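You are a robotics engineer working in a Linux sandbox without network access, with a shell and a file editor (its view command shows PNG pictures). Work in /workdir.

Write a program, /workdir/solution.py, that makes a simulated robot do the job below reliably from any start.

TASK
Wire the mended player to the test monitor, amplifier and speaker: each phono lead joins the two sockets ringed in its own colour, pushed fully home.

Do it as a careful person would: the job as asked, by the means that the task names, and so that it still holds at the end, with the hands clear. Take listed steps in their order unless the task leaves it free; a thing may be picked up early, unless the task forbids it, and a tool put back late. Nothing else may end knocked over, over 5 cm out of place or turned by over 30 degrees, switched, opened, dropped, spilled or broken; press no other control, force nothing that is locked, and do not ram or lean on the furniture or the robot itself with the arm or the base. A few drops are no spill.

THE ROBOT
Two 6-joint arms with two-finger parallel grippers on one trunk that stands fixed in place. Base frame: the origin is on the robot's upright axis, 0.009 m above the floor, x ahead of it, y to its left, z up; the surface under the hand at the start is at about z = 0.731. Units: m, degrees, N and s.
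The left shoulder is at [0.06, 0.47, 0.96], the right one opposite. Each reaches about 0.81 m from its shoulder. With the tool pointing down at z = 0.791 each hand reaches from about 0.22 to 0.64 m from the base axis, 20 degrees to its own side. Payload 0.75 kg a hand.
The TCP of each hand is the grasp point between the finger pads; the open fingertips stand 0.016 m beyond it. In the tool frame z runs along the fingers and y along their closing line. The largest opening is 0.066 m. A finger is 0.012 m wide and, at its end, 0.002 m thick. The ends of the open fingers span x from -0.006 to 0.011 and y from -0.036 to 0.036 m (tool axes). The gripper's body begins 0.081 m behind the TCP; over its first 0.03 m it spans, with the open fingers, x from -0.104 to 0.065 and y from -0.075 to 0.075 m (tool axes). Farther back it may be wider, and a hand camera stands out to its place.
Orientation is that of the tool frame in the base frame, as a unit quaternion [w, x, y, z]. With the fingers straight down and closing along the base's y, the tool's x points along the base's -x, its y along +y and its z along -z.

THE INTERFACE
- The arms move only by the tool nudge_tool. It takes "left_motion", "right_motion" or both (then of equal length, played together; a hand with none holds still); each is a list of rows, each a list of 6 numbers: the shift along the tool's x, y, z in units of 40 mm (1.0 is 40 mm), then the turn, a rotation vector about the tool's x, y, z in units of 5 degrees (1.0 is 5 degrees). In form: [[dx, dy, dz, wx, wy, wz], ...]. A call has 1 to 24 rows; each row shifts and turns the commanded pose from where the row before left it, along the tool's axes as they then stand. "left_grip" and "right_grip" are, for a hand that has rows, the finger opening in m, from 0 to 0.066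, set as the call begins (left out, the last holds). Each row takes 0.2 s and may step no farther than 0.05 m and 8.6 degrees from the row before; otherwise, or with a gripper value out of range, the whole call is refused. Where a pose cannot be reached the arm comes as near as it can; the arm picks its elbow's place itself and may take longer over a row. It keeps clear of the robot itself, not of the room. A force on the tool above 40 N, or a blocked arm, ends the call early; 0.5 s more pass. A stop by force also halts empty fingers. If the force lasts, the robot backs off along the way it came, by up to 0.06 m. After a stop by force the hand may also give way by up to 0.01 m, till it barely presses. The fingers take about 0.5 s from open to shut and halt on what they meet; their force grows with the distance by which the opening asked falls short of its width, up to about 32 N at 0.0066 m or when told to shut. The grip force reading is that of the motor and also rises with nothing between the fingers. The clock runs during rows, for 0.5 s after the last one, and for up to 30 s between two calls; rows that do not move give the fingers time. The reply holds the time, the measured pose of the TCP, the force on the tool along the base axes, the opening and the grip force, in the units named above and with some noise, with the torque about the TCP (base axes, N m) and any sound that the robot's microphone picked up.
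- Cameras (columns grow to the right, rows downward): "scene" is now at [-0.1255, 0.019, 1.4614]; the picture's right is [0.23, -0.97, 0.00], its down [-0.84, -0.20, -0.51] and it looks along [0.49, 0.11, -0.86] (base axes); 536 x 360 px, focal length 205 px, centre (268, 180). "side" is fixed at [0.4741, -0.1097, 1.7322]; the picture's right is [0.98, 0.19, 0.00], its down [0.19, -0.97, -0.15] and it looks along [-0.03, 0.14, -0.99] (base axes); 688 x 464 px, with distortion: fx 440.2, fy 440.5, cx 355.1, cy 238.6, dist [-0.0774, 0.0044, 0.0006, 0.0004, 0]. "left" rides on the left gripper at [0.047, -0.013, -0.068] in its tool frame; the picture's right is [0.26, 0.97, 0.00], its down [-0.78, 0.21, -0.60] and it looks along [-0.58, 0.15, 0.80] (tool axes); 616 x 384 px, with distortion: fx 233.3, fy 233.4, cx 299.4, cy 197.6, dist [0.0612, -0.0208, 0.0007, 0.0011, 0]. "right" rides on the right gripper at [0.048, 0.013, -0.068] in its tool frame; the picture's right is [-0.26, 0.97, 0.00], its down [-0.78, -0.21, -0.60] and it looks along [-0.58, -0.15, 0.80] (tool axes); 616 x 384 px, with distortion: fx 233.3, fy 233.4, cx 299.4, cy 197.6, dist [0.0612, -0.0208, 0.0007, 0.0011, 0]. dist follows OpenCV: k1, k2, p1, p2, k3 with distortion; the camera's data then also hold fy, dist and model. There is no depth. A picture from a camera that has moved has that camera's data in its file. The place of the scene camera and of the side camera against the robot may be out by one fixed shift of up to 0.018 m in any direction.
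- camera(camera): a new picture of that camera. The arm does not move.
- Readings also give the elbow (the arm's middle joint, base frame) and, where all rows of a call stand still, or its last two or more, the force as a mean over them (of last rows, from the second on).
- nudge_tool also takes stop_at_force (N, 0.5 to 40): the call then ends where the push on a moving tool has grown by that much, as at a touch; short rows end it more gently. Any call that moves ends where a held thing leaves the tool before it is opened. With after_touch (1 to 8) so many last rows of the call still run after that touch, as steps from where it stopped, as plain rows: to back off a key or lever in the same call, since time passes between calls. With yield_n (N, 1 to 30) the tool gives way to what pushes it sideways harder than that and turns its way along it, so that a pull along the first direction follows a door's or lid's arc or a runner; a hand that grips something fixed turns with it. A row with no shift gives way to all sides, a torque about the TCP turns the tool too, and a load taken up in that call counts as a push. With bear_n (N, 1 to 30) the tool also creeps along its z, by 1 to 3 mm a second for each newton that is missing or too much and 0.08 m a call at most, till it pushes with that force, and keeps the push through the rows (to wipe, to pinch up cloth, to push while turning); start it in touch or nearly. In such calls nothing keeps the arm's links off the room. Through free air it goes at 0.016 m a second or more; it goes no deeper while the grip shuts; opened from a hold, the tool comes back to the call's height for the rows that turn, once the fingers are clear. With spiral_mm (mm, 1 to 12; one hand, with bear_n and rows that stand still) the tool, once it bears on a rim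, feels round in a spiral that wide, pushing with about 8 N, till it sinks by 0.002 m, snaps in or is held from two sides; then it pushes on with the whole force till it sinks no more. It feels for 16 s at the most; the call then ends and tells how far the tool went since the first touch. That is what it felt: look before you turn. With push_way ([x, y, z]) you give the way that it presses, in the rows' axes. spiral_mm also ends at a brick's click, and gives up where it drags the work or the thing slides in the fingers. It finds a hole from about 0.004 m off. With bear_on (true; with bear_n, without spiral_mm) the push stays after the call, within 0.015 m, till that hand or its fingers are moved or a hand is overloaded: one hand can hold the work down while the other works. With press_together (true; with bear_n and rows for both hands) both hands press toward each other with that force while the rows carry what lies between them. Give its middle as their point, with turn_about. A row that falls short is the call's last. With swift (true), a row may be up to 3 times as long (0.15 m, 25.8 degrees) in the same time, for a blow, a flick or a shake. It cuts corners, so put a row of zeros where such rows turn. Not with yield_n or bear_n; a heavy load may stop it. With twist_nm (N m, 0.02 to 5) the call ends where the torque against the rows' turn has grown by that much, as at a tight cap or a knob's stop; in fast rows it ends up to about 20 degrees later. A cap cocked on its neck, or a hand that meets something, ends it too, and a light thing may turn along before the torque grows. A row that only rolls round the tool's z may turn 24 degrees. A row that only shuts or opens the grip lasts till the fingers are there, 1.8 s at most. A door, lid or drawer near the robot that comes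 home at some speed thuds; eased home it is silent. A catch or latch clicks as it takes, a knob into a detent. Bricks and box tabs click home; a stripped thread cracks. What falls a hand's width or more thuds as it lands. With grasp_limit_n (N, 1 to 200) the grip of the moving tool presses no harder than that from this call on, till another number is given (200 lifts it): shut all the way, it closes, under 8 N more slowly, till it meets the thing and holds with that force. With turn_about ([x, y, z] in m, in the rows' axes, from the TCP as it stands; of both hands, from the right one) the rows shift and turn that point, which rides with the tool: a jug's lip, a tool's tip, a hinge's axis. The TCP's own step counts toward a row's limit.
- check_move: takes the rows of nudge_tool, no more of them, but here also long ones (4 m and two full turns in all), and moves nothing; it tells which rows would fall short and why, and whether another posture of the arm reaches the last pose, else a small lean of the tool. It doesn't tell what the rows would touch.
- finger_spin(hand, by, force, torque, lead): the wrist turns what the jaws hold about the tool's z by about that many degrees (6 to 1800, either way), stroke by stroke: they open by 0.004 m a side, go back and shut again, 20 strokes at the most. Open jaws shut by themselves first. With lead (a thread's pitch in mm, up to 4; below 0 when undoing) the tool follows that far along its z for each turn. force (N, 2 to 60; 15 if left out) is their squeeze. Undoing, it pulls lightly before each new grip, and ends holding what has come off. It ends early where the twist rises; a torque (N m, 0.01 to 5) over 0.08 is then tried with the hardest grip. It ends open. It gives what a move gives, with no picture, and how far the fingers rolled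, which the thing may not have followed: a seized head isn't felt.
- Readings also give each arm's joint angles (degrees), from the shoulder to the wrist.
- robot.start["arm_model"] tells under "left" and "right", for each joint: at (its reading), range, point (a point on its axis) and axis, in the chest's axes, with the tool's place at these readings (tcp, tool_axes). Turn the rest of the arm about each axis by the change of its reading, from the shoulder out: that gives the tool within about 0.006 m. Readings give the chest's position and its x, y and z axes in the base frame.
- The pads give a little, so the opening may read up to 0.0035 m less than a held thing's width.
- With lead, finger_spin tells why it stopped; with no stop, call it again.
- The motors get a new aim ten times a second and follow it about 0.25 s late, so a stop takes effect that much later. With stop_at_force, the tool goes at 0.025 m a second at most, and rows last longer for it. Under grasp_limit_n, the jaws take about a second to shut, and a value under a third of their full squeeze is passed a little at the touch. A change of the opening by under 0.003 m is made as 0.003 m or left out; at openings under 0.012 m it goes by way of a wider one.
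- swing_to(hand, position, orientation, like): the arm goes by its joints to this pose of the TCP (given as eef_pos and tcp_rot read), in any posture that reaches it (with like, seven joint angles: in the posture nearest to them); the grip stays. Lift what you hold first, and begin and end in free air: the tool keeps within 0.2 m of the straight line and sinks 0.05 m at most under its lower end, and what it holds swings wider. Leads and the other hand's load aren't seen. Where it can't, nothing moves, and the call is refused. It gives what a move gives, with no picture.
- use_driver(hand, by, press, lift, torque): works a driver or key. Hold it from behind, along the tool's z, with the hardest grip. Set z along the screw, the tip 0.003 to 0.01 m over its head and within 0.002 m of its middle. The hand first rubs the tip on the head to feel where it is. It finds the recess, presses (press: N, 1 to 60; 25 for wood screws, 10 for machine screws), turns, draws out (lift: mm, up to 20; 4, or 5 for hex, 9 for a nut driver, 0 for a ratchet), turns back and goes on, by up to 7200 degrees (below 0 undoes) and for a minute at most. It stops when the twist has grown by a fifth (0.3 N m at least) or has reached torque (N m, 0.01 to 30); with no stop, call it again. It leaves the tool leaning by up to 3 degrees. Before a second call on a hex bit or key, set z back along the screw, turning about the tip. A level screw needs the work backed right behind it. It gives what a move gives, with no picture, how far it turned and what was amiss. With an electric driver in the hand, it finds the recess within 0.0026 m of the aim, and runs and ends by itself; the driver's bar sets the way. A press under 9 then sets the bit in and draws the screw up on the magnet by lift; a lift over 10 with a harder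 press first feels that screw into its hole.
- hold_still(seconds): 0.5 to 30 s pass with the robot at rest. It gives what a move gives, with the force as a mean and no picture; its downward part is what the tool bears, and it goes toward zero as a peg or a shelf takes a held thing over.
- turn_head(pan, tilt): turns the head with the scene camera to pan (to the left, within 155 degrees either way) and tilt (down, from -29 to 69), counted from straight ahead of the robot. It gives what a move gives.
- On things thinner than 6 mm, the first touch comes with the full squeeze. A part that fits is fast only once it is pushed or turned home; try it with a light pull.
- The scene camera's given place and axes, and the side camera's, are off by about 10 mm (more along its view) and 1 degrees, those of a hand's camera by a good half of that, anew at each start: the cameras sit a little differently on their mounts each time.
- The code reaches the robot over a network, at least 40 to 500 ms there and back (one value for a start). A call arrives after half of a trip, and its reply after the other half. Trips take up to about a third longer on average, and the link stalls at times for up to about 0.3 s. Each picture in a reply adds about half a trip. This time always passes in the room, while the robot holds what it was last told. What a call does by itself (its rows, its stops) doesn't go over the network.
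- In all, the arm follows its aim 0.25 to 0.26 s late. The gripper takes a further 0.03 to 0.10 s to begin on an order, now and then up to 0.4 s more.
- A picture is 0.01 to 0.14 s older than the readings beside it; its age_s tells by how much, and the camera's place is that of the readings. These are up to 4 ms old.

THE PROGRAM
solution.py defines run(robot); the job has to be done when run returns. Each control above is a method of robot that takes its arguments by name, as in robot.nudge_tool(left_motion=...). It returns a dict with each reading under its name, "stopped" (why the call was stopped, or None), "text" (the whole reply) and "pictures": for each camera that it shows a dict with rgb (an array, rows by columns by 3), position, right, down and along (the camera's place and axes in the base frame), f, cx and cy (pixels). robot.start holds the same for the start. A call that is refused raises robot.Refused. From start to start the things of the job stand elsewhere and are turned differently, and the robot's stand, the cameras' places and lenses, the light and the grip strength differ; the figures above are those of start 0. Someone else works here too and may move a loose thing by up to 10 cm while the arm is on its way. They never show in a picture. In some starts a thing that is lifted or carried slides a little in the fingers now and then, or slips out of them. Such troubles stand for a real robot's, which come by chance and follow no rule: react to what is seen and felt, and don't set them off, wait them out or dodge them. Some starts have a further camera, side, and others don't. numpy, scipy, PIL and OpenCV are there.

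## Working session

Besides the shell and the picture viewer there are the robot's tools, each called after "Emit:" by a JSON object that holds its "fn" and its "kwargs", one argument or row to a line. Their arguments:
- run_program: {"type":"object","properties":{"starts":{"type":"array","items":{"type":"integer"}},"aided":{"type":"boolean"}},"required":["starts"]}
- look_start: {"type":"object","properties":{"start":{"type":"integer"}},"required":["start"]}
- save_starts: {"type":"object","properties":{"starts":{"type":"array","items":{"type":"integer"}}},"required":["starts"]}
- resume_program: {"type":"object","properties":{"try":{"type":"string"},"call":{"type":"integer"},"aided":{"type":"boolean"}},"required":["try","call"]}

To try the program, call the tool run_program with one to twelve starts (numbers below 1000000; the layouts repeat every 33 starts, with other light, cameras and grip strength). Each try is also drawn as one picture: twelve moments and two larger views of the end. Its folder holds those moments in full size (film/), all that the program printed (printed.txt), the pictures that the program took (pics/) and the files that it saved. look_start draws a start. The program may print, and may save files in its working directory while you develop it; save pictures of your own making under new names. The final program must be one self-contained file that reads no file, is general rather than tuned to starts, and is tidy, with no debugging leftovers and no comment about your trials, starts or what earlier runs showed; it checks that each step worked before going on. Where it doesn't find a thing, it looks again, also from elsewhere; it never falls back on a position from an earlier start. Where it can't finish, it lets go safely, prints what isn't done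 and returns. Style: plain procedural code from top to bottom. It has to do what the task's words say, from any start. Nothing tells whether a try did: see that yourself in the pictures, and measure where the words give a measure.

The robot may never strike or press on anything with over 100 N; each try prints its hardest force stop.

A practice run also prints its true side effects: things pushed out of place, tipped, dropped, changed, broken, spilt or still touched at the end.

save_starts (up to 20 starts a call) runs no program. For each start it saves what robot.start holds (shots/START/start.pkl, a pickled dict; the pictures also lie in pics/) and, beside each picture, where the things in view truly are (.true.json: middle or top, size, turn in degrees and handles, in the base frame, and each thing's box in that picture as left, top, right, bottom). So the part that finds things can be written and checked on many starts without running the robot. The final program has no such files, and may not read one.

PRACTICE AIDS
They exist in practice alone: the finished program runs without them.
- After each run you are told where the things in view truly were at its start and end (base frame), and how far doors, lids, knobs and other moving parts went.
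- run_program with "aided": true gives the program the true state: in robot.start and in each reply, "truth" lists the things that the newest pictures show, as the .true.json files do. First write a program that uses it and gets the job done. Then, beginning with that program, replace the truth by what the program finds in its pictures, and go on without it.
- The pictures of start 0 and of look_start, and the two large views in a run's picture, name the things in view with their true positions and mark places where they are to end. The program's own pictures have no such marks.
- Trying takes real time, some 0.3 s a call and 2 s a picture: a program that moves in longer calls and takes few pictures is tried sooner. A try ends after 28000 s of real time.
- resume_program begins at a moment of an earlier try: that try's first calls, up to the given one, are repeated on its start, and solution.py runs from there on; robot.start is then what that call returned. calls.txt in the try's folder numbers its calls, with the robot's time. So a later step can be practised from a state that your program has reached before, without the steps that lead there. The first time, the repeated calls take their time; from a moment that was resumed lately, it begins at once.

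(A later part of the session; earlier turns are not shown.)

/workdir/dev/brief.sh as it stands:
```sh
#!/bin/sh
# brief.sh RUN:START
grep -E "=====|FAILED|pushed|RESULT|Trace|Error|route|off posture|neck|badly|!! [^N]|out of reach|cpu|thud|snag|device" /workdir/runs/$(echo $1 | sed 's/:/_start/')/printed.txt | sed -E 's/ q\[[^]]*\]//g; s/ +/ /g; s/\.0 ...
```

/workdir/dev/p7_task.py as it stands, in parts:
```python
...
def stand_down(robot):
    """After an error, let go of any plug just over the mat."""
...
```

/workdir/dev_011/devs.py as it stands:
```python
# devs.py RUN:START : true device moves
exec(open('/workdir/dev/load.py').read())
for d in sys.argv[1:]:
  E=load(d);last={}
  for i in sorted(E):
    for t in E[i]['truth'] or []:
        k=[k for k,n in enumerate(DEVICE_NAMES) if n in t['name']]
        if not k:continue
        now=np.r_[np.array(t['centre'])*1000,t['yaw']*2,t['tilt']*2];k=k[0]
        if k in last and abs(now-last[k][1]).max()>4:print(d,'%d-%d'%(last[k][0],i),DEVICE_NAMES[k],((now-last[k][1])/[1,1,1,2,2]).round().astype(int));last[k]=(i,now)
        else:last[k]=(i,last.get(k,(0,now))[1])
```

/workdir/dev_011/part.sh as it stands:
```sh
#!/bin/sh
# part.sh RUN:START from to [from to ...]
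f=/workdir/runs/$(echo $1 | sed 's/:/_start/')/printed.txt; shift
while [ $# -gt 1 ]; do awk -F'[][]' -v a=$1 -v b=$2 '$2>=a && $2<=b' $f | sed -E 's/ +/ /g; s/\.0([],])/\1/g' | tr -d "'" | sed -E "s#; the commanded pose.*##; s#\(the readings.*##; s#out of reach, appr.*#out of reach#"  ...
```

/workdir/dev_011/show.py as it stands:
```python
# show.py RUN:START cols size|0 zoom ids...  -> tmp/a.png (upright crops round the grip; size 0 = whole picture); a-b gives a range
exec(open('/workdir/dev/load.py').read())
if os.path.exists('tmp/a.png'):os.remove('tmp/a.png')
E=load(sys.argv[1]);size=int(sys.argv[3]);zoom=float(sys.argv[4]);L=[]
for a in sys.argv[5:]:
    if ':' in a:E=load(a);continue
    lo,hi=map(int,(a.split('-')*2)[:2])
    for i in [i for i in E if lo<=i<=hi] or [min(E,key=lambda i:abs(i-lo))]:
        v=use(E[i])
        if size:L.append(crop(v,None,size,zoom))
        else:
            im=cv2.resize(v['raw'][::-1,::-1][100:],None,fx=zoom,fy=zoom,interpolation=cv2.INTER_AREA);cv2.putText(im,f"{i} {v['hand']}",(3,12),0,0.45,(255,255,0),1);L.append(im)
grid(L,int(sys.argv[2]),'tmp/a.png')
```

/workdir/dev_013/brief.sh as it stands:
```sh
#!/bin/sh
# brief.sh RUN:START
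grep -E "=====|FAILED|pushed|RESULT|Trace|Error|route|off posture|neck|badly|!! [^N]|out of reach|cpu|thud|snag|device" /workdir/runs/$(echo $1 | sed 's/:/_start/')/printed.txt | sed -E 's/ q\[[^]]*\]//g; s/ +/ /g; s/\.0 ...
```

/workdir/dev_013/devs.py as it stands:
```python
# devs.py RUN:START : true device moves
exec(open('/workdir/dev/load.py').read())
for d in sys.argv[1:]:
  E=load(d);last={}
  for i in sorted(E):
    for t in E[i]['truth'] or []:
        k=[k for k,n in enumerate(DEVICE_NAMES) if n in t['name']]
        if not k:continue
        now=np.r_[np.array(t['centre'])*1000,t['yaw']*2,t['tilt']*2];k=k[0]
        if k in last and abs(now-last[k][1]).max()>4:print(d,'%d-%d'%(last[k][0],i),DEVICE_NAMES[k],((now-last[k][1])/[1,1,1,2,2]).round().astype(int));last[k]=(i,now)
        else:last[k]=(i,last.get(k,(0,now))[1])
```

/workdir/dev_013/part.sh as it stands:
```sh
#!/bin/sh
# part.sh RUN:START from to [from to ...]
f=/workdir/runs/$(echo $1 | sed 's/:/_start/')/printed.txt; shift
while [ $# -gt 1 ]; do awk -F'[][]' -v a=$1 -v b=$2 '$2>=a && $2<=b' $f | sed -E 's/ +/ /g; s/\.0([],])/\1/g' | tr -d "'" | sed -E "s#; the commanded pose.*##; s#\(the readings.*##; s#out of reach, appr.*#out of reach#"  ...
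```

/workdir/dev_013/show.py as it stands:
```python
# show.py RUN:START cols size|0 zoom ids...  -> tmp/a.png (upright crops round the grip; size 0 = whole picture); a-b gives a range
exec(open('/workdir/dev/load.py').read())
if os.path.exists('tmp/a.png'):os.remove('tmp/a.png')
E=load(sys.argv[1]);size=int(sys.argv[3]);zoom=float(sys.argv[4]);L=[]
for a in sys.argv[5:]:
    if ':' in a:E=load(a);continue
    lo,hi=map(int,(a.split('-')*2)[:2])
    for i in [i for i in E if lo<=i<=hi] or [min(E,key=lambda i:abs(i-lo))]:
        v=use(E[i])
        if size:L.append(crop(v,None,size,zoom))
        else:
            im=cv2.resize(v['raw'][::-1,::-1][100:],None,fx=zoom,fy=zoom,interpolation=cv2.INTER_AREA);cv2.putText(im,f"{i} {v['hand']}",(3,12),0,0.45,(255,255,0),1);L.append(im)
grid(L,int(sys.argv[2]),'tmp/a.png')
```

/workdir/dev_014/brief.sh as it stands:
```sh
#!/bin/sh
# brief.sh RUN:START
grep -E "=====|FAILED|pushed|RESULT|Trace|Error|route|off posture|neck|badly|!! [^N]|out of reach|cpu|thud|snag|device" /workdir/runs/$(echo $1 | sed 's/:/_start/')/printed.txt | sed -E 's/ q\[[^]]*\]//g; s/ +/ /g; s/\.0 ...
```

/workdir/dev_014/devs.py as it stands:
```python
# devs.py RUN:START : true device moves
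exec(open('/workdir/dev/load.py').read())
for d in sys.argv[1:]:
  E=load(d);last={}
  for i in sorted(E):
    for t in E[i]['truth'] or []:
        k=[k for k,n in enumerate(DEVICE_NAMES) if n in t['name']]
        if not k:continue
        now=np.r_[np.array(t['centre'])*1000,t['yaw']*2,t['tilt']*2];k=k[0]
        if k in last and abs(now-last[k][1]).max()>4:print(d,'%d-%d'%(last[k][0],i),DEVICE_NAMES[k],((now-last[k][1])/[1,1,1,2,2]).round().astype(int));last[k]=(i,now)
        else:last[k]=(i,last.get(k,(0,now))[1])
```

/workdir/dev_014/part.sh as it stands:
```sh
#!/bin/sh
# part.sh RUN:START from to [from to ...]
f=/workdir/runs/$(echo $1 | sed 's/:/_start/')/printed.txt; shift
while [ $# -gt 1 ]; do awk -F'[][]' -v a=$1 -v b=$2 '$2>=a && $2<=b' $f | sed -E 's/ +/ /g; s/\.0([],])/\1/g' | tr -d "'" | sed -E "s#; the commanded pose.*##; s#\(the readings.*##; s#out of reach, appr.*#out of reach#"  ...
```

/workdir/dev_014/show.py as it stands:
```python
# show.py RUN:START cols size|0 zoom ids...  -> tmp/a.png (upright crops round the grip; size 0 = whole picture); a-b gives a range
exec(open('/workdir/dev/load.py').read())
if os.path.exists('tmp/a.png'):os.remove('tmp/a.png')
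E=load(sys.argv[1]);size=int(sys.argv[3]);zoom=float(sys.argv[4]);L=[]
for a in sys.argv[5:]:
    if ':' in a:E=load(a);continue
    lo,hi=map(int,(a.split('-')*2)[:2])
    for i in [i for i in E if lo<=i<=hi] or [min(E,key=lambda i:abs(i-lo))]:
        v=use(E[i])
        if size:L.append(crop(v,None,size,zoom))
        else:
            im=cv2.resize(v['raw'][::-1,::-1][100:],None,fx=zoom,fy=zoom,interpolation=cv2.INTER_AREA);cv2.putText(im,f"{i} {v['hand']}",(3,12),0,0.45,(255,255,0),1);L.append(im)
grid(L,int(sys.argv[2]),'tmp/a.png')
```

Emit:
{"fn": "run_program", "kwargs": {
  "starts": [17,20,18,25,26,27,28,30,32,7,13,29],
  "aided": true
}}

```text
start 17: the program ran to its end; ended at 1519 s after 903 calls; force stops 0; side effects: none; picture: runs/016_start17/film.png
truly, at the start (base frame, m): yellow phono lead middle [0.33, 0.285, 0.751]; yellow phono plug middle [0.369, 0.151, 0.754], turned 89.0 degrees; yellow phono plug middle [0.409, 0.17, 0.754], turned 11.0 degrees; white phono lead middle [0.39, 0.134, 0.75]; white phono plug middle [0.437, 0.003, 0.754], turned -149.0 degrees; white phono plug middle [0.475, 0.024, 0.754], turned 23.0 degrees; red phono lead middle [0.514, -0.342, 0.75]; red phono plug middle [0.495, -0.221, 0.754], turned 22.0 degrees; red phono plug middle [0.535, -0.203, 0.754], turned -154.0 degrees; blue phono lead middle [0.287, -0.191, 0.75]; blue phono plug middle [0.331, -0.059, 0.754], turned 153.0 degrees; blue phono plug middle [0.37, -0.079, 0.754], turned 153.0 degrees; test amplifier middle [0.66, -0.188, 0.791], turned -86.0 degrees; test speaker middle [0.67, -0.378, 0.849], turned -86.0 degrees; test monitor middle [0.625, 0.295, 0.844], turned -86.0 degrees; mended player middle [0.643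, 0.066, 0.782], turned -86.0 degrees
truly, at the end (base frame, m): yellow phono lead middle [0.434, 0.238, 0.763]; yellow phono plug middle [0.527, 0.252, 0.784], turned 97.0 degrees; yellow phono plug middle [0.536, 0.135, 0.783], turned -60.0 degrees; white phono lead middle [0.473, -0.105, 0.776]; white phono plug middle [0.552, -0.124, 0.782], turned -72.0 degrees; white phono plug middle [0.541, 0.045, 0.783], turned -86.0 degrees; red phono lead middle [0.475, -0.145, 0.767]; red phono plug middle [0.555, -0.184, 0.784], turned 90.0 degrees; red phono plug middle [0.545, -0.015, 0.783], turned -86.0 degrees; blue phono lead middle [0.431, -0.338, 0.763]; blue phono plug middle [0.56, -0.264, 0.783], turned -88.0 degrees; blue phono plug middle [0.568, -0.374, 0.783], turned 97.0 degrees; test monitor middle [0.626, 0.295, 0.844], turned -86.0 degrees; test speaker middle [0.672, -0.378, 0.849], turned -87.0 degrees; blue cloth middle [0.539, 0.68, 0.768], its own corners [[0.672, 0.64, 0.748], [0.622, 0.712, 0.748], [0.472, 0.739, 0.748], [0.414, 0.591, 0.769]], 28% lying open

start 20: the program ran to its end; ended at 1282 s after 791 calls; force stops 0; side effects: none; picture: runs/016_start20/film.png
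truly, at the start (base frame, m): yellow phono lead middle [0.375, 0.118, 0.734]; yellow phono plug middle [0.436, 0.025, 0.738], turned 3.0 degrees; yellow phono plug middle [0.48, 0.028, 0.738], turned 3.0 degrees; white phono lead middle [0.403, 0.265, 0.734]; white phono plug middle [0.38, 0.128, 0.738], turned -180.0 degrees; white phono plug middle [0.424, 0.128, 0.738], turned -4.0 degrees; red phono lead middle [0.44, -0.182, 0.735]; red phono plug middle [0.406, -0.046, 0.738], turned 11.0 degrees; red phono plug middle [0.449, -0.045, 0.738], turned -3.0 degrees; blue phono lead middle [0.388, -0.244, 0.734]; blue phono plug middle [0.306, -0.131, 0.738], turned -152.0 degrees; blue phono plug middle [0.345, -0.112, 0.738], turned 12.0 degrees; test amplifier middle [0.614, -0.137, 0.775], turned -85.0 degrees; test monitor middle [0.562, 0.361, 0.828], turned -81.0 degrees; mended player middle [0.593, 0.117, 0.766], turned -85.0 degrees; test speaker middle [0.628, -0.327, 0.833], turned -85.0 degrees
truly, at the end (base frame, m): yellow phono lead middle [0.388, 0.204, 0.748]; yellow phono plug middle [0.484, 0.184, 0.767], turned -80.0 degrees; yellow phono plug middle [0.467, 0.311, 0.767], turned -81.0 degrees; white phono lead middle [0.382, 0.003, 0.751]; white phono plug middle [0.492, 0.094, 0.768], turned 93.0 degrees; white phono plug middle [0.504, -0.077, 0.768], turned 95.0 degrees; red phono lead middle [0.375, -0.064, 0.748]; red phono plug middle [0.497, 0.034, 0.767], turned -88.0 degrees; red phono plug middle [0.509, -0.137, 0.767], turned 99.0 degrees; blue phono lead middle [0.427, -0.305, 0.758]; blue phono plug middle [0.525, -0.323, 0.767], turned 92.0 degrees; blue phono plug middle [0.517, -0.217, 0.767], turned 103.0 degrees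; test monitor middle [0.562, 0.361, 0.828], turned -81.0 degrees; test speaker middle [0.629, -0.326, 0.833], turned -86.0 degrees

start 18: the program ran to its end; ended at 1471 s after 754 calls; force stops 0; side effects: none; picture: runs/016_start18/film.png
truly, at the start (base frame, m): yellow phono lead middle [0.397, 0.182, 0.75]; yellow phono plug middle [0.332, 0.06, 0.752], turned -20.0 degrees; yellow phono plug middle [0.371, 0.045, 0.752], turned -2.0 degrees; white phono lead middle [0.429, 0.106, 0.748]; white phono plug middle [0.456, -0.031, 0.752], turned -159.0 degrees; white phono plug middle [0.497, -0.016, 0.752], turned -159.0 degrees; red phono lead middle [0.49, -0.269, 0.748]; red phono plug middle [0.463, -0.133, 0.752], turned 0.0 degrees; red phono plug middle [0.507, -0.131, 0.752], turned -174.0 degrees; blue phono lead middle [0.28, -0.237, 0.748]; blue phono plug middle [0.303, -0.1, 0.752], turned 162.0 degrees; blue phono plug middle [0.345, -0.114, 0.752], turned 162.0 degrees; test amplifier middle [0.668, -0.154, 0.789], turned -84.0 degrees; mended player middle [0.641, 0.1, 0.78], turned -84.0 degrees; test monitor middle [0.612, 0.328, 0.842], turned -84.0 degrees; test speaker middle [0.686, -0.343, 0.847], turned -84.0 degrees
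truly, at the end (base frame, m): yellow phono lead middle [0.428, 0.259, 0.767]; yellow phono plug middle [0.515, 0.282, 0.782], turned 98.0 degrees; yellow phono plug middle [0.53, 0.164, 0.781], turned 89.0 degrees; white phono lead middle [0.428, -0.021, 0.764]; white phono plug middle [0.538, 0.074, 0.781], turned -49.0 degrees; white phono plug middle [0.556, -0.097, 0.781], turned 92.0 degrees; red phono lead middle [0.426, -0.089, 0.76]; red phono plug middle [0.546, 0.014, 0.782], turned -85.0 degrees; red phono plug middle [0.563, -0.156, 0.781], turned -89.0 degrees; blue phono lead middle [0.446, -0.315, 0.761]; blue phono plug middle [0.572, -0.236, 0.781], turned 104.0 degrees; blue phono plug middle [0.584, -0.344, 0.781], turned -87.0 degrees; test monitor middle [0.612, 0.328, 0.842], turned -84.0 degrees; test speaker middle [0.688, -0.343, 0.847], turned -84.0 degrees; blue cloth middle [0.511, 0.709, 0.767], its own corners [[0.645, 0.674, 0.746], [0.592, 0.744, 0.746], [0.441, 0.765, 0.746], [0.389, 0.615, 0.768]], 28% lying open

start 25: the program ran to its end; ended at 1418 s after 839 calls; force stops 0; side effects: none; picture: runs/016_start25/film.png
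truly, at the start (base frame, m): yellow phono lead middle [0.363, 0.311, 0.748]; yellow phono plug middle [0.314, 0.181, 0.751], turned -13.0 degrees; yellow phono plug middle [0.357, 0.172, 0.751], turned -8.0 degrees; white phono lead middle [0.398, 0.224, 0.748]; white phono plug middle [0.363, 0.09, 0.751], turned -5.0 degrees; white phono plug middle [0.406, 0.084, 0.751], turned -6.0 degrees; red phono lead middle [0.48, -0.307, 0.748]; red phono plug middle [0.456, -0.17, 0.751], turned -1.0 degrees; red phono plug middle [0.5, -0.169, 0.751], turned -175.0 degrees; blue phono lead middle [0.298, -0.181, 0.748]; blue phono plug middle [0.238, -0.056, 0.751], turned -163.0 degrees; blue phono plug middle [0.28, -0.043, 0.751], turned -163.0 degrees; test monitor middle [0.562, 0.339, 0.842], turned -85.0 degrees; mended player middle [0.608, 0.103, 0.78], turned -86.0 degrees; test amplifier middle [0.624, -0.151, 0.789], turned -86.0 degrees; test speaker middle [0.634, -0.341, 0.847], turned -86.0 degrees
truly, at the end (base frame, m): yellow phono lead middle [0.361, 0.222, 0.76]; yellow phono plug middle [0.466, 0.294, 0.781], turned -69.0 degrees; yellow phono plug middle [0.5, 0.172, 0.781], turned -78.0 degrees; white phono lead middle [0.395, -0.005, 0.764]; white phono plug middle [0.506, 0.082, 0.781], turned -84.0 degrees; white phono plug middle [0.516, -0.089, 0.781], turned 97.0 degrees; red phono lead middle [0.385, -0.068, 0.761]; red phono plug middle [0.51, 0.022, 0.781], turned -88.0 degrees; red phono plug middle [0.52, -0.148, 0.781], turned -92.0 degrees; blue phono lead middle [0.401, -0.3, 0.759]; blue phono plug middle [0.525, -0.228, 0.781], turned 100.0 degrees; blue phono plug middle [0.532, -0.336, 0.781], turned 90.0 degrees; test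 monitor middle [0.563, 0.338, 0.842], turned -85.0 degrees; test speaker middle [0.636, -0.341, 0.847], turned -87.0 degrees; blue cloth middle [0.505, 0.717, 0.766], its own corners [[0.638, 0.677, 0.746], [0.588, 0.749, 0.746], [0.438, 0.776, 0.746], [0.38, 0.629, 0.767]], 28% lying open

start 26: the program ran to its end; ended at 3395 s after 1701 calls; force stops 0; side effects: none; picture: runs/016_start26/film.png
truly, at the start (base frame, m): yellow phono lead middle [0.287, 0.361, 0.748]; yellow phono plug middle [0.307, 0.223, 0.751], turned 16.0 degrees; yellow phono plug middle [0.349, 0.236, 0.751], turned 13.0 degrees; white phono lead middle [0.438, 0.159, 0.748]; white phono plug middle [0.427, 0.02, 0.751], turned -174.0 degrees; white phono plug middle [0.471, 0.023, 0.751], turned 1.0 degrees; red phono lead middle [0.383, -0.16, 0.748]; red phono plug middle [0.313, -0.04, 0.751], turned 19.0 degrees; red phono plug middle [0.354, -0.024, 0.751], turned -155.0 degrees; blue phono lead middle [0.502, -0.343, 0.748]; blue phono plug middle [0.443, -0.217, 0.751], turned -163.0 degrees; blue phono plug middle [0.486, -0.204, 0.751], turned 16.0 degrees; test monitor middle [0.55, 0.355, 0.841], turned -71.0 degrees; test amplifier middle [0.617, -0.151, 0.788], turned -86.0 degrees; mended player middle [0.601, 0.103, 0.779], turned -86.0 degrees; test speaker middle [0.628, -0.341, 0.847], turned -86.0 degrees
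truly, at the end (base frame, m): yellow phono lead middle [0.347, 0.213, 0.76]; yellow phono plug middle [0.493, 0.172, 0.781], turned -81.0 degrees; yellow phono plug middle [0.466, 0.289, 0.781], turned -22.0 degrees; white phono lead middle [0.387, -0.006, 0.761]; white phono plug middle [0.499, 0.081, 0.781], turned -22.0 degrees; white phono plug middle [0.509, -0.087, 0.781], turned 81.0 degrees; red phono lead middle [0.379, -0.08, 0.773]; red phono plug middle [0.503, 0.022, 0.781], turned 94.0 degrees; red phono plug middle [0.512, -0.147, 0.781], turned 96.0 degrees; blue phono lead middle [0.475, -0.302, 0.766]; blue phono plug middle [0.517, -0.227, 0.78], turned 94.0 degrees; blue phono plug middle [0.519, -0.322, 0.782], turned -93.0 degrees; test speaker middle [0.622, -0.335, 0.846], turned -92.0 degrees; test amplifier middle [0.618, -0.151, 0.788], turned -87.0 degrees; test monitor middle [0.55, 0.355, 0.841], turned -71.0 degrees; blue cloth middle [0.496, 0.717, 0.766], its own corners [[0.629, 0.677, 0.746], [0.579, 0.749, 0.746], [0.428, 0.776, 0.746], [0.371, 0.628, 0.767]], 28% lying open

start 27: the program ran to its end; ended at 1580 s after 849 calls; force stops 0; side effects: none; picture: runs/016_start27/film.png
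truly, at the start (base frame, m): yellow phono lead middle [0.241, 0.288, 0.736]; yellow phono plug middle [0.291, 0.157, 0.739], turned 28.0 degrees; yellow phono plug middle [0.328, 0.18, 0.74], turned 59.0 degrees; white phono lead middle [0.349, 0.163, 0.736]; white phono plug middle [0.423, 0.044, 0.739], turned -137.0 degrees; white phono plug middle [0.456, 0.073, 0.739], turned 34.0 degrees; red phono lead middle [0.368, -0.124, 0.737]; red phono plug middle [0.301, -0.004, 0.739], turned -150.0 degrees; red phono plug middle [0.342, 0.012, 0.739], turned -154.0 degrees; blue phono lead middle [0.469, -0.265, 0.736]; blue phono plug middle [0.404, -0.142, 0.739], turned -160.0 degrees; blue phono plug middle [0.446, -0.128, 0.739], turned -160.0 degrees; test monitor middle [0.57, 0.352, 0.83], turned -83.0 degrees; test amplifier middle [0.631, -0.129, 0.777], turned -83.0 degrees; mended player middle [0.601, 0.124, 0.768], turned -83.0 degrees; test speaker middle [0.652, -0.318, 0.835], turned -83.0 degrees
truly, at the end (base frame, m): yellow phono lead middle [0.357, 0.24, 0.75]; yellow phono plug middle [0.474, 0.305, 0.769], turned -80.0 degrees; yellow phono plug middle [0.49, 0.187, 0.769], turned 90.0 degrees; white phono lead middle [0.398, 0.0, 0.748]; white phono plug middle [0.5, 0.097, 0.769], turned 92.0 degrees; white phono plug middle [0.52, -0.072, 0.769], turned 94.0 degrees; red phono lead middle [0.463, -0.131, 0.758]; red phono plug middle [0.527, -0.131, 0.769], turned 90.0 degrees; red phono plug middle [0.507, 0.037, 0.769], turned -82.0 degrees; blue phono lead middle [0.466, -0.275, 0.757]; blue phono plug middle [0.549, -0.319, 0.769], turned 94.0 degrees; blue phono plug middle [0.536, -0.21, 0.769], turned 95.0 degrees; test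 monitor middle [0.57, 0.352, 0.83], turned -83.0 degrees; test speaker middle [0.653, -0.318, 0.835], turned -84.0 degrees; blue cloth middle [0.465, 0.731, 0.754], its own corners [[0.599, 0.698, 0.734], [0.546, 0.768, 0.734], [0.394, 0.786, 0.734], [0.344, 0.636, 0.755]], 28% lying open

start 28: the program ran to its end; ended at 1637 s after 837 calls; force stops 0; side effects: none; picture: runs/016_start28/film.png
truly, at the start (base frame, m): yellow phono lead middle [0.333, 0.053, 0.742]; yellow phono plug middle [0.277, -0.077, 0.745], turned -13.0 degrees; yellow phono plug middle [0.321, -0.083, 0.745], turned -11.0 degrees; white phono lead middle [0.355, 0.195, 0.742]; white phono plug middle [0.361, 0.048, 0.745], turned -175.0 degrees; white phono plug middle [0.426, 0.081, 0.745], turned 23.0 degrees; red phono lead middle [0.395, -0.272, 0.741]; red phono plug middle [0.406, -0.134, 0.745], turned -16.0 degrees; red phono plug middle [0.449, -0.144, 0.745], turned 170.0 degrees; blue phono lead middle [0.322, -0.297, 0.741]; blue phono plug middle [0.298, -0.159, 0.745], turned -178.0 degrees; blue phono plug middle [0.342, -0.159, 0.745], turned -178.0 degrees; test monitor middle [0.611, 0.186, 0.835], turned -91.0 degrees; mended player middle [0.594, -0.059, 0.773], turned -96.0 degrees; test speaker middle [0.544, -0.502, 0.84], turned -96.0 degrees; test amplifier middle [0.566, -0.313, 0.782], turned -96.0 degrees
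truly, at the end (base frame, m): yellow phono lead middle [0.415, 0.039, 0.783]; yellow phono plug middle [0.51, 0.151, 0.775], turned 85.0 degrees; yellow phono plug middle [0.5, 0.027, 0.774], turned 67.0 degrees; white phono lead middle [0.416, -0.081, 0.776]; white phono plug middle [0.49, -0.063, 0.775], turned -96.0 degrees; white phono plug middle [0.47, -0.232, 0.775], turned 82.0 degrees; red phono lead middle [0.36, -0.213, 0.769]; red phono plug middle [0.484, -0.123, 0.774], turned 83.0 degrees; red phono plug middle [0.463, -0.292, 0.775], turned 82.0 degrees; blue phono lead middle [0.357, -0.43, 0.769]; blue phono plug middle [0.455, -0.372, 0.775], turned -96.0 degrees; blue phono plug middle [0.444, -0.48, 0.775], turned -85.0 degrees; test speaker middle [0.546, -0.502, 0.84], turned -96.0 degrees; test amplifier middle [0.567, -0.313, 0.782], turned -96.0 degrees; test monitor middle [0.611, 0.186, 0.835], turned -90.0 degrees; blue cloth middle [0.598, 0.563, 0.76], its own corners [[0.722, 0.501, 0.739], [0.685, 0.58, 0.739], [0.541, 0.633, 0.739], [0.459, 0.497, 0.761]], 28% lying open

start 30: the program ran to its end; ended at 1279 s after 808 calls; force stops 0; side effects: none; picture: runs/016_start30/film.png
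truly, at the start (base frame, m): yellow phono lead middle [0.309, 0.166, 0.737]; yellow phono plug middle [0.338, 0.03, 0.741], turned 20.0 degrees; yellow phono plug middle [0.379, 0.045, 0.741], turned 17.0 degrees; white phono lead middle [0.419, 0.038, 0.737]; white phono plug middle [0.451, -0.097, 0.741], turned -156.0 degrees; white phono plug middle [0.492, -0.081, 0.741], turned 19.0 degrees; red phono lead middle [0.411, -0.352, 0.738]; red phono plug middle [0.417, -0.216, 0.741], turned -6.0 degrees; red phono plug middle [0.462, -0.22, 0.741], turned -14.0 degrees; blue phono lead middle [0.346, -0.328, 0.738]; blue phono plug middle [0.3, -0.195, 0.741], turned 14.0 degrees; blue phono plug middle [0.34, -0.191, 0.741], turned 6.0 degrees; test monitor middle [0.594, 0.216, 0.831], turned -84.0 degrees; mended player middle [0.613, -0.023, 0.769], turned -88.0 degrees; test amplifier middle [0.624, -0.278, 0.778], turned -88.0 degrees
truly, at the end (base frame, m): yellow phono lead middle [0.378, 0.107, 0.75]; yellow phono plug middle [0.497, 0.17, 0.77], turned -70.0 degrees; yellow phono plug middle [0.507, 0.048, 0.77], turned -83.0 degrees; white phono lead middle [0.385, -0.125, 0.748]; white phono plug middle [0.517, -0.213, 0.77], turned 90.0 degrees; white phono plug middle [0.511, -0.042, 0.77], turned 89.0 degrees; red phono lead middle [0.425, -0.252, 0.751]; red phono plug middle [0.514, -0.102, 0.77], turned -90.0 degrees; red phono plug middle [0.52, -0.274, 0.77], turned 107.0 degrees; blue phono lead middle [0.429, -0.352, 0.758]; blue phono plug middle [0.524, -0.353, 0.771], turned -87.0 degrees; blue phono plug middle [0.528, -0.461, 0.77], turned -90.0 degrees; blue cloth middle [0.524, 0.593, 0.755], its own corners [[0.655, 0.55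, 0.735], [0.607, 0.623, 0.735], [0.457, 0.653, 0.735], [0.396, 0.507, 0.757]], 28% lying open; test speaker middle [0.632, -0.468, 0.836], turned -88.0 degrees; test monitor middle [0.594, 0.216, 0.831], turned -84.0 degrees; test amplifier middle [0.625, -0.278, 0.778], turned -87.0 degrees

start 32: the program ran to its end; ended at 1305 s after 771 calls; force stops 0; side effects: none; picture: runs/016_start32/film.png
truly, at the start (base frame, m): yellow phono lead middle [0.361, 0.216, 0.744]; yellow phono plug middle [0.342, 0.084, 0.746], turned -170.0 degrees; yellow phono plug middle [0.38, 0.075, 0.746], turned 174.0 degrees; white phono lead middle [0.394, 0.233, 0.744]; white phono plug middle [0.438, 0.094, 0.746], turned 24.0 degrees; white phono plug middle [0.47, 0.126, 0.746], turned -165.0 degrees; red phono lead middle [0.451, -0.23, 0.743]; red phono plug middle [0.416, -0.096, 0.746], turned 4.0 degrees; red phono plug middle [0.459, -0.091, 0.746], turned -170.0 degrees; blue phono lead middle [0.354, -0.34, 0.743]; blue phono plug middle [0.355, -0.2, 0.746], turned 171.0 degrees; blue phono plug middle [0.398, -0.208, 0.746], turned 171.0 degrees; test amplifier middle [0.632, -0.164, 0.783], turned -90.0 degrees; test speaker middle [0.619, -0.359, 0.841], turned -91.0 degrees; test monitor middle [0.626, 0.321, 0.836], turned -90.0 degrees; mended player middle [0.631, 0.091, 0.774], turned -90.0 degrees
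truly, at the end (base frame, m): yellow phono lead middle [0.419, 0.183, 0.757]; yellow phono plug middle [0.526, 0.284, 0.776], turned -82.0 degrees; yellow phono plug middle [0.527, 0.166, 0.776], turned -83.0 degrees; white phono lead middle [0.411, 0.033, 0.769]; white phono plug middle [0.528, 0.076, 0.776], turned -84.0 degrees; white phono plug middle [0.527, -0.094, 0.776], turned 90.0 degrees; red phono lead middle [0.398, -0.074, 0.755]; red phono plug middle [0.528, 0.016, 0.776], turned -93.0 degrees; red phono plug middle [0.527, -0.155, 0.776], turned 95.0 degrees; blue phono lead middle [0.421, -0.336, 0.756]; blue phono plug middle [0.516, -0.345, 0.776], turned 88.0 degrees; test speaker middle [0.619, -0.359, 0.841], turned -91.0 degrees; test monitor middle [0.626, 0.321, 0.836], turned -89.0 degrees

start 7: the program ran to its end; ended at 1651 s after 1008 calls; force stops 0; side effects: none; picture: runs/016_start7/film.png
truly, at the start (base frame, m): yellow phono lead middle [0.437, 0.257, 0.737]; yellow phono plug middle [0.329, 0.169, 0.741], turned -42.0 degrees; yellow phono plug middle [0.362, 0.14, 0.741], turned -46.0 degrees; white phono lead middle [0.542, 0.159, 0.737]; white phono plug middle [0.437, 0.067, 0.741], turned 142.0 degrees; white phono plug middle [0.471, 0.039, 0.741], turned 147.0 degrees; red phono lead middle [0.357, -0.266, 0.738]; red phono plug middle [0.36, -0.128, 0.741], turned 171.0 degrees; red phono plug middle [0.404, -0.134, 0.74], turned 170.0 degrees; blue phono lead middle [0.331, -0.379, 0.737]; blue phono plug middle [0.326, -0.239, 0.741], turned 173.0 degrees; blue phono plug middle [0.37, -0.245, 0.741], turned 176.0 degrees; test speaker middle [0.562, -0.469, 0.836], turned -97.0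 degrees; mended player middle [0.606, -0.019, 0.769], turned -94.0 degrees; test monitor middle [0.62, 0.211, 0.831], turned -94.0 degrees; test amplifier middle [0.587, -0.273, 0.778], turned -94.0 degrees
truly, at the end (base frame, m): yellow phono lead middle [0.465, 0.182, 0.752]; yellow phono plug middle [0.509, 0.18, 0.77], turned 87.0 degrees; yellow phono plug middle [0.505, 0.063, 0.771], turned 100.0 degrees; white phono lead middle [0.481, -0.082, 0.763]; white phono plug middle [0.502, -0.025, 0.77], turned -94.0 degrees; white phono plug middle [0.489, -0.196, 0.77], turned -93.0 degrees; red phono lead middle [0.422, -0.24, 0.755]; red phono plug middle [0.484, -0.256, 0.77], turned 92.0 degrees; red phono plug middle [0.497, -0.086, 0.77], turned -103.0 degrees; blue phono lead middle [0.376, -0.358, 0.752]; blue phono plug middle [0.479, -0.336, 0.77], turned 90.0 degrees; blue phono plug middle [0.464, -0.447, 0.77], turned -99.0 degrees; test speaker middle [0.566, -0.469, 0.836], turned -97.0 degrees; test amplifier middle [0.589, -0.273, 0.778], turned -94.0 degrees; test monitor middle [0.612, 0.209, 0.831], turned -94.0 degrees; blue cloth middle [0.589, 0.604, 0.755], its own corners [[0.714, 0.545, 0.735], [0.675, 0.624, 0.735], [0.53, 0.671, 0.735], [0.452, 0.533, 0.756]], 28% lying open

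start 13: the program ran to its end; ended at 1574 s after 946 calls; force stops 2, the hardest at 40 N; side effects: none; picture: runs/016_start13/film.png
truly, at the start (base frame, m): yellow phono lead middle [0.332, 0.154, 0.741]; yellow phono plug middle [0.322, 0.015, 0.745], turned 4.0 degrees; yellow phono plug middle [0.366, 0.019, 0.745], turned 1.0 degrees; white phono lead middle [0.438, 0.24, 0.741]; white phono plug middle [0.44, 0.101, 0.745], turned -169.0 degrees; white phono plug middle [0.483, 0.108, 0.745], turned 6.0 degrees; red phono lead middle [0.504, -0.282, 0.741]; red phono plug middle [0.43, -0.166, 0.744], turned 27.0 degrees; red phono plug middle [0.471, -0.146, 0.745], turned 23.0 degrees; blue phono lead middle [0.431, -0.293, 0.742]; blue phono plug middle [0.326, -0.199, 0.745], turned -141.0 degrees; blue phono plug middle [0.362, -0.174, 0.745], turned -143.0 degrees; mended player middle [0.604, 0.062, 0.773], turned -86.0 degrees; test monitor middle [0.583, 0.291, 0.835], turned -86.0 degrees; test amplifier middle [0.623, -0.192, 0.782], turned -86.0 degrees
truly, at the end (base frame, m): yellow phono lead middle [0.381, 0.132, 0.763]; yellow phono plug middle [0.485, 0.248, 0.774], turned -81.0 degrees; yellow phono plug middle [0.496, 0.128, 0.774], turned -77.0 degrees; white phono lead middle [0.412, -0.01, 0.761]; white phono plug middle [0.502, 0.039, 0.774], turned -71.0 degrees; white phono plug middle [0.515, -0.129, 0.775], turned 92.0 degrees; red phono lead middle [0.495, -0.183, 0.754]; red phono plug middle [0.519, -0.19, 0.774], turned -86.0 degrees; red phono plug middle [0.507, -0.021, 0.774], turned 96.0 degrees; blue phono lead middle [0.485, -0.339, 0.76]; blue phono plug middle [0.525, -0.27,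 0.774], turned -85.0 degrees; blue phono plug middle [0.526, -0.4, 0.775], turned 101.0 degrees; test monitor middle [0.583, 0.291, 0.835], turned -86.0 degrees; test speaker middle [0.63, -0.389, 0.84], turned -78.0 degrees; blue cloth middle [0.495, 0.675, 0.759], its own corners [[0.628, 0.636, 0.739], [0.577, 0.708, 0.739], [0.426, 0.733, 0.739], [0.37, 0.585, 0.76]], 28% lying open

start 29: the program ran to its end; ended at 3366 s after 1701 calls; force stops 0; side effects: none; picture: runs/016_start29/film.png
truly, at the start (base frame, m): yellow phono lead middle [0.345, 0.205, 0.741]; yellow phono plug middle [0.294, 0.076, 0.745], turned -13.0 degrees; yellow phono plug middle [0.337, 0.066, 0.745], turned -16.0 degrees; white phono lead middle [0.466, 0.297, 0.741]; white phono plug middle [0.452, 0.17, 0.745], turned 164.0 degrees; white phono plug middle [0.494, 0.157, 0.745], turned -19.0 degrees; red phono lead middle [0.482, -0.219, 0.741]; red phono plug middle [0.425, -0.093, 0.745], turned 15.0 degrees; red phono plug middle [0.467, -0.081, 0.745], turned 15.0 degrees; blue phono lead middle [0.313, -0.178, 0.741]; blue phono plug middle [0.256, -0.051, 0.745], turned -164.0 degrees; blue phono plug middle [0.298, -0.04, 0.745], turned -164.0 degrees; test amplifier middle [0.617, -0.177, 0.782], turned -92.0 degrees; test speaker middle [0.595, -0.374, 0.84], turned -97.0 degrees; test monitor middle [0.628, 0.308, 0.835], turned -92.0 degrees; mended player middle [0.625, 0.078, 0.773], turned -92.0 degrees
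truly, at the end (base frame, m): yellow phono lead middle [0.345, 0.205, 0.741]; yellow phono plug middle [0.294, 0.076, 0.745], turned -13.0 degrees; yellow phono plug middle [0.337, 0.066, 0.745], turned -16.0 degrees; white phono lead middle [0.466, 0.297, 0.741]; white phono plug middle [0.452, 0.17, 0.745], turned 164.0 degrees; white phono plug middle [0.494, 0.157, 0.745], turned -19.0 degrees; red phono lead middle [0.417, -0.059, 0.77]; red phono plug middle [0.346, -0.053, 0.745], turned 61.0 degrees; red phono plug middle [0.52, 0.008, 0.774], turned 88.0 degrees; blue phono lead middle [0.335, -0.198, 0.75]; blue phono plug middle [0.353, -0.212, 0.749], turned 83.0 degrees; blue phono plug middle [0.319, -0.211, 0.745], turned -176.0 degrees; test amplifier middle [0.606, -0.169, 0.782], turned -98.0 degrees; mended player middle [0.627, 0.079, 0.773], turned -92.0 degrees; test monitor middle [0.628, 0.308, 0.835], turned -92.0 degrees; test speaker middle [0.599, -0.366, 0.84], turned -102.0 degrees
```

```bash
cd /workdir
for s in 17 20 18 25 27 28 30 32 7 13; do echo -n "$s: "; grep -a "RESULT" runs/016_start$s/printed.txt | grep -o home | wc -l; done | tr '\n' ' '; for s in 26 29; do echo "--- $s"; sh dev/brief.sh 016:$s 118 | sed 's/===== //' | head -75; python3 dev/devs.py 016:$s; done
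```

```text
17: 8 20: 8 18: 8 25: 8 27: 8 28: 8 30: 8 32: 8 7: 8 13: 8 --- 26
[45] right 43/-20/0 c0.3 (blue, [445, -217], 109) -> DRAW
[101] device 0.13 -9.0 -6.016 0.938 0.199
[117] device aside 3 [14.9]
[117] right 35/0/0 c0.0 (blue, [410, -281], 92) -> right 35/None/0 c0.6 6
[177] pushed 19 0.981 14.478 [-19.5 -2.5 -1.8] home
[207] right 43/0/0 c1.5 (blue, [524, -313], -9) -> right 43/0/0 c0.0 (blue, [447, -286], 0)
[226] FAILED pick
[253] right 30/0/0 c0.0 (blue, [434, -447], 116) -> right 30/0/0 c0.0 (blue, [410, -328], 90)
[270] FAILED pick
[297] right 30/180/0 c0.0 (blue, [434, -446], 120) -> right 30/180/0 c0.0 (blue, [410, -328], 90)
[316] FAILED pick
[368] left 43/0/0 c0.0 (yellow, [349, 240], -73) -> left 43/None/0 c0.7 0
[437] pushed 24 2.001 17.154 [-14.6 -10.3 -6.1] home
[493] left 43/-15/0 c0.2 (yellow, [306, 227], -69) -> left 43/None/0 c0.7 1
[564] pushed 27 2.746 18.317 [-13.6 -7.8 -0.6] home
[595] right 43/0/0 c3.0 (blue, [526, -314], -12) -> right 43/0/0 c0.0 (blue, [447, -286], 0)
[597] !! None ["right hand out of reach, approached as far as the arm can: row 14 (row 14: the arm cant take that pose
[612] FAILED pick
[639] right 43/20/0 c3.0 (blue, [523, -313], -10) -> right 43/0/0 c0.0 (blue, [448, -305], 0)
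[657] FAILED pick
[683] left 15/0/10 c1.0 (white, [471, 28], -85) -> left 15/0/0 c0.0 (white, [384, 51], 30)
[745] left 27/0/0 c0.0 (white, [428, 22], -62) -> left 27/None/0 c1.4 2
[803] pushed 24 4.07 8.855 [-10.2 0.2 -1.9] home
[834] right 35/0/0 c0.0 (red, [356, -27], 115) -> right 35/None/0 c1.4 5
[870] device 0.13 5.0 6.017 0.785 0.513
[903] pushed 26 2.443 19.054 [-16.3 1.1 -4.3] home
[907] device 0.13 4.0 5.014 0.708 0.346
[918] device 0.13 -8.0 -10.027 0.956 0.246
[934] right 35/30/0 c1.2 (white, [387, 38], -23) -> right 35/None/0 c0.6 4
[988] pushed 24 0.38 13.389 [-18.1 -4.4 1.2] home
[1019] right 35/0/0 c0.0 (red, [300, -47], 117) -> right 35/None/24 c1.3 3
[1098] pushed 34 1.892 15.02 [-15.3 1.1 -1. ] home
[1129] right 15/160/0 c0.3 (blue, [439, -454], 99) -> right 15/180/0 c0.0 (blue, [410, -328], 90)
[1184] right 43/0/0 c0.0 (blue, [404, -328], 95) -> right 43/None/0 c0.7 7
[1230] badly held True
[1230] FAILED push
[1264] right 43/-15/0 c0.2 (blue, [413, -342], 126) -> right 43/None/0 c1.1 7
[1308] badly held True
[1308] FAILED push
[1340] right 43/0/0 c0.0 (blue, [409, -354], 97) -> right 43/None/0 c1.5 7
[1385] badly held True
[1385] FAILED push
[1401] device 0.13 9.0 2.006 0.511 0.202
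[1417] device 0.13 -4.0 -8.022 0.674 0.404
[1417] right 43/-15/0 c0.2 (blue, [435, -348], 97) -> right 43/None/0 c1.9 7
[1459] device 0.13 -4.0 6.017 0.771 0.449
[1462] badly held True
[1462] FAILED push
[1468] !! None ["right hand out of reach, approached as far as the arm can: row 9 (row 9: the arm cant take that pose 
[1495] right 43/0/0 c0.0 (blue, [449, -357], 83) -> right 43/None/0 c2.3 7
[1542] badly held True
[1542] FAILED push
[1576] right 0/0/0 c0.0 (blue, [441, -369], 82) -> right 0/0/0 c0.0 (blue, [427, -287], 30)
[1608] right 0/0/0 c0.0 (blue, [420, -284], 33) -> right 0/0/0 c0.0 (blue, [423, -227], 30)
[1634] right 43/0/0 c0.0 (blue, [418, -227], 24) -> right 43/None/0 c2.7 7
[1658] device 0.13 32.0 -8.022 0.441 0.0
[1663] device 0.13 -33.0 9.025 0.83 -0.226
[1694] pushed 16 1.925 12.175 [-8. 3.3 -6.5] home
Traceback (most recent call last):
RuntimeError: too long
[1701] cpu 263.572
016:26 65-94 speaker [-7  6 -1 -6  0]
--- 29
[46] right 15/0/0 c0.0 (red, [419, -94], 105) -> DRAW
[106] device 0.22 -11.0 -6.016 0.396 0.049
[106] device aside 2 [17.1 17. 17. ]
[127] device aside 3 [16.5]
[127] right 35/0/0 c0.0 (red, [402, -319], 70) -> right 35/None/0 c0.6 5
[167] device 0.22 -17.0 -24.066 0.478 0.218
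[172] device 0.22 -20.0 -20.055 0.475 -0.123
[172] device aside 2 [15.2]
[183] device aside 2 [-16.5 0.1]
[183] FAILED push
[202] device aside 2 [-8.4 8.3 -8.7 -9.4]
[202] right 35/0/0 c0.0 (blue, [291, -44], 106) -> right 35/None/0 c0.6 6
[240] device aside 2 [17.3]
[246] device 0.13 -47.0 3.008 0.876 -0.125
[246] device aside 2 [-16.8 -0. ]
[249] device 0.13 -37.0 2.006 0.516 -0.201
[249] FAILED push
[260] device aside 2 [-8.8 8. -9.3]
[265] right 43/0/0 c0.0 (blue, [321, -66], 93) -> right 43/None/0 c0.9 7
[267] !! None ["right hand out of reach, approached as far as the arm can: row 13 (row 13: the arm cant take that pose
[304] device aside 2 [16.4]
[309] device aside 2 [-18.2 0.1]
[312] device aside 2 [9.1]
[312] FAILED push
[331] device aside 2 [-16.2 0.5 -16.7]
[336] right 43/30/0 c2.6 (blue, [244, -51], 88) -> right 43/None/0 c1.1 7
[337] route right [np.float64(0.35), np.float64(0.52), np.float64(1.31), np.float64(0.75), np.float64(1.44), np.float6
[372] device aside 2 [16.4]
[379] device aside 2 [-17.6 0. ]
[382] FAILED push
[394] device aside 2 [-7.8 9.2 -8. ]
[399] right 43/30/0 c0.7 (blue, [278, -188], 66) -> right 43/None/0 c1.5 7
[400] route right [np.float64(0.55), np.float64(0.77), np.float64(1.18), np.float64(1.03), np.float64(1.26), np.float6
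[401] !! None ["right hand out of reach, approached as far as the arm can: row 14 (row 14: the arm cant take that pose
[434] device aside 2 [15.7]
[441] device aside 2 [-18.1 -0.1]
[444] FAILED push
[460] device aside 2 [-7.2 9.8 -6.9 -7.4 -7.7]
[460] right 27/0/0 c0.0 (blue, [383, 18], 62) -> right 27/None/0 c1.9 6
[493] device aside 2 [17.5]
[502] FAILED push
[517] device aside 2 [-17. -0.3 -17.5]
[522] right 43/0/0 c0.2 (blue, [334, 15], 0) -> right 43/None/0 c1.6 6
[527] FAILED pick
[554] right 0/0/0 c0.0 (blue, [290, -244], 54) -> right 0/0/0 c0.0 (blue, [332, -92], 30)
[602] right 43/15/0 c0.2 (blue, [330, -94], 26) -> right 43/None/0 c1.9 7
[627] device aside 2 [16.]
[634] device aside 2 [-17.2 0.7]
[637] FAILED push
[646] device aside 2 [-7.9 9.1 -8. ]
[659] right 43/0/0 c0.2 (blue, [332, -216], 28) -> right 43/None/0 c2.3 7
[661] !! None ["right hand out of reach, approached as far as the arm can: row 14 (row 14: the arm cant take that pose
[681] device aside 2 [16.5]
[688] device aside 2 [-17.3 0.5]
[691] FAILED push
[705] device aside 2 [-8.4 8.5 -8.3 -8.9]
[705] right 0/0/0 c0.0 (blue, [326, -274], 24) -> right 0/0/0 c0.0 (blue, [372, -113], 0)
[738] device aside 2 [ 0.3 17.2]
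[743] device aside 2 [-8.5 8.5 -8.9 -9.5]
[743] right 43/0/0 c0.0 (blue, [372, -114], -3) -> right 43/None/0 c2.4 6
[767] device aside 2 [16.8]
[773] device aside 2 [-16.6 0.3]
[776] device aside 2 [8.3]
[776] FAILED push
[789] device aside 2 [-16.9 -0. -17. ]
[794] right 35/0/0 c0.0 (blue, [374, -3], 5) -> right 35/None/0 c2.4 6
[817] device aside 2 [17.7]
[819] device 0.13 -33.0 4.011 0.507 -0.417
[823] device aside 2 [-17.2 -0.4]
[826] device 0.13 28.0 -1.003 0.486 0.0
[826] FAILED push
[837] device aside 2 [-8.9 8. -9.2]
[842] right 43/0/0 c0.0 (blue, [365, -73], 2) -> right 43/None/0 c2.6 6
[865] device aside 2 [16.5]
[874] FAILED push
016:29 64-104 amplifier [-11   8   0  -6   0]
016:29 64-104 speaker [ 4  8  0 -5  0]
```

```bash
cd /workdir && sh dev/part.sh 016:29 0 46 160 184 236 250 | cut -c1-190; sh dev/part.sh 016:26 207 316 1225 1231| cut -c1-170; python3 dev/show.py 016:29 3 0 0.8 167 172 240 246 016:26 207-226 256-270
```

```text
[14] calibrate 28 28 0.282
[14] calibrate 28 28 0.282
[37] calibrate 62 59 0.379
[37] left 8 [ 0.2 -0.1 0.5 -0.9 0.5 0.3 -0.2 0.6 -0.1 0.3 0. 0. ] [-1.4 -2.9 7.2]
[37] right 8 [-1.6 0.1 0.2 4.4 2.2 -3.1 0.2 -0.6 0.1 -0.3 -0.2 -0.1] [-1.7 3.9 -2.7]
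[46] scan 8 of 8 r(419,-94,105 u0.25) r(461,-83,105 u0.19) w(447,172,-108) y(331,69,-102) y(288,79,-102) b(248,-50,105) b(291,-44,106) w(489,160,-108)
[46] ===== right 15/0/0 c0.0 q[ 41 45 82 18 48 -76] (red, [419, -94], 105) -> DRAW
 if NCALL[0] > 1700: raise RuntimeError(too long)
[167] device 0.22 -17.0 -24.066 0.478 0.218
[167] ring [10.8 0.6 0.5] 12 2
[172] device 0.22 -20.0 -20.055 0.475 -0.123
[172] device aside 2 [15.2]
[172] ring [ 16.6 -21. -1. ] 5 2
[179] ring [ 0.3 -0.1 -0.4] 4 1
[183] device aside 2 [-16.5 0.1]
[183] ring [ 21.9 -14.6 -1.9] 7 2
[183] FAILED push
[240] device aside 2 [17.3]
[240] ring [0. 0. 0.] 0 2
[242] ring [0. 0. 0.] 0 2
[246] device 0.13 -47.0 3.008 0.876 -0.125
[246] device aside 2 [-16.8 -0. ]
[246] ring [0. 0. 0.] 0 2
[249] device 0.13 -37.0 2.006 0.516 -0.201
[249] ring [0. 0. 0.] 0 1
[249] FAILED push
[207] search blue [ 523.6 -313.2 791. ] [ 0.7 -0.1 -0.7] 1.838 0.654 [0.01, 0.01]
[207] scan 7 of 7 r(314,-41,112) r(356,-27,115) y(349,240,-73) w(428,25,-85) y(306,227,-73) w(472,28,-85) b(524,-313,-9 A)
[207] ===== right 43/0/0 c1.5 q[ 29 28 117 88 -25 -58] (blue, [524, -313], -9) -> right 43/0/0 c0.0 q[ 37 30 130 58 -29 -25] (blue, [447, -286], 0)
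[211] look 0 [-10.6 1. 5. ] 51.602 [5.2 2.5 5. ] 0.0 0.0 1.627 0.028
[215] look 0 [ 1.2 -0.7 -3.3] 43.315 [5.4 0.6 5.5] 0.0 0.0 1.654 0.017
[218] at 0.013 [-0.4 -0. -1.3] [0.9 1.1 2.4]
[222] at 0 [-0. 1.8 1.5] [-3.6 -2.4 1.3]
[223] look 0 [ 6.5 -5.3 -4.7] 41.875 [-2. 22.7 1.1] 0.0 0.0 1.888 0.017
[223] at 0 [-0. 1.8 1.5] [-3.6 -2.4 1.3]
[224] shut 0.0 [-3.3 -2.6 2. ]
[226] FAILED pick
[253] search blue [ 537. -223.8 780.9] [-0.2 1. 0.2] 1.8 0.453 [0.09, 0.09]
[253] search blue [ 521.5 -221.1 783.8] [-0.9 -0.5 -0.1] 1.738 0.643 [0.03, 0.06, 0.06]
[253] search blue [ 434.4 -447.4 763. ] [-0.4 0.7 0.6] 1.608 0.741 [0.01, 0]
[253] scan 7 of 7 r(314,-41,111) r(356,-28,115) y(349,241,-72) y(306,227,-73) w(428,25,-85) w(472,28,-84) b(434,-447,116 A)
[253] ===== right 30/0/0 c0.0 q[ -10 36 101 27 64 -142] (blue, [434, -447], 116) -> right 30/0/0 c0.0 q[ 6 29 120 51 40 -127] (blue, [410, -328], 90)
[256] look 0 [ 6. 1.7 -0.9] 17.67 [17. 5.5 -1.2] 0.156 0.188 -1.242 0.028
[261] look 0 [3.7 3.8 1.2] 19.845 [ 4.7 2.1 -0.1] 0.062 0.078 -1.119 0.017
[264] at 0.013 [ 0.6 -1. 1.9] [ 0.4 -0.1 -3.2]
[266] at 0 [ 0.5 0.4 -0.3] [ 1.2 -0.5 3. ]
[267] look 0 [ 1. -0.7 1.8] 20.392 [-13.6 -7.9 -2.3] 0.111 0.099 0.191 0.017
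[267] at 0 [ 0.5 0.4 -0.3] [ 1.2 -0.5 3. ]
[268] shut 0.0 [-1.3 0.3 5.8]
[270] FAILED pick
[297] search blue [ 434.4 -446.2 762.6] [-0.4 0.7 0.6] 1.812 0.786 [0.01, 0]
[297] scan 7 of 7 r(314,-41,111) r(356,-28,114) y(348,241,-73) y(306,228,-73) w(428,25,-85) w(472,28,-85) b(434,-446,120 A)
[297] ===== right 30/180/0 c0.0 q[ 19 26 122 -53 38 124] (blue, [434, -446], 120) -> right 30/180/0 c0.0 q[ 35 37 102 -28 62 142] (blue, [410, -328], 90)
[301] look 0 [-8.1 15.7 19.9] 38.05 [-6.2 1.3 -6.3] 0.219 0.25 0.107 0.028
[307] look 0 [ 1.5 -2.3 -2.9] 15.26 [ 1.2 -0.3 1.1] 0.406 0.0 1.31 0.017
[310] at 0.013 [-0.5 2.4 -0.7] [-0.7 0.1 1.1]
[312] at 0 [-0.9 0.1 -0.9] [ 3.4 1.3 -0.6]
[313] look 0 [ 3.3 -8.6 -6.8] 9.787 [ 8. 3.7 -0.2] 0.226 0.333 0.914 0.017
[313] at 0 [-0.9 0.1 -0.9] [ 3.4 1.3 -0.6]
[314] shut 0.0 [0.3 0.2 3.1]
[316] FAILED pick
[1227] ring [-0.2 0.7 0.7] 48 2
[1230] held [ 0.1 0.1 -0.1] [-0.3 0.2 -0.5] 1.0 0.368 1
[1230] badly held True
[1230] FAILED push
```

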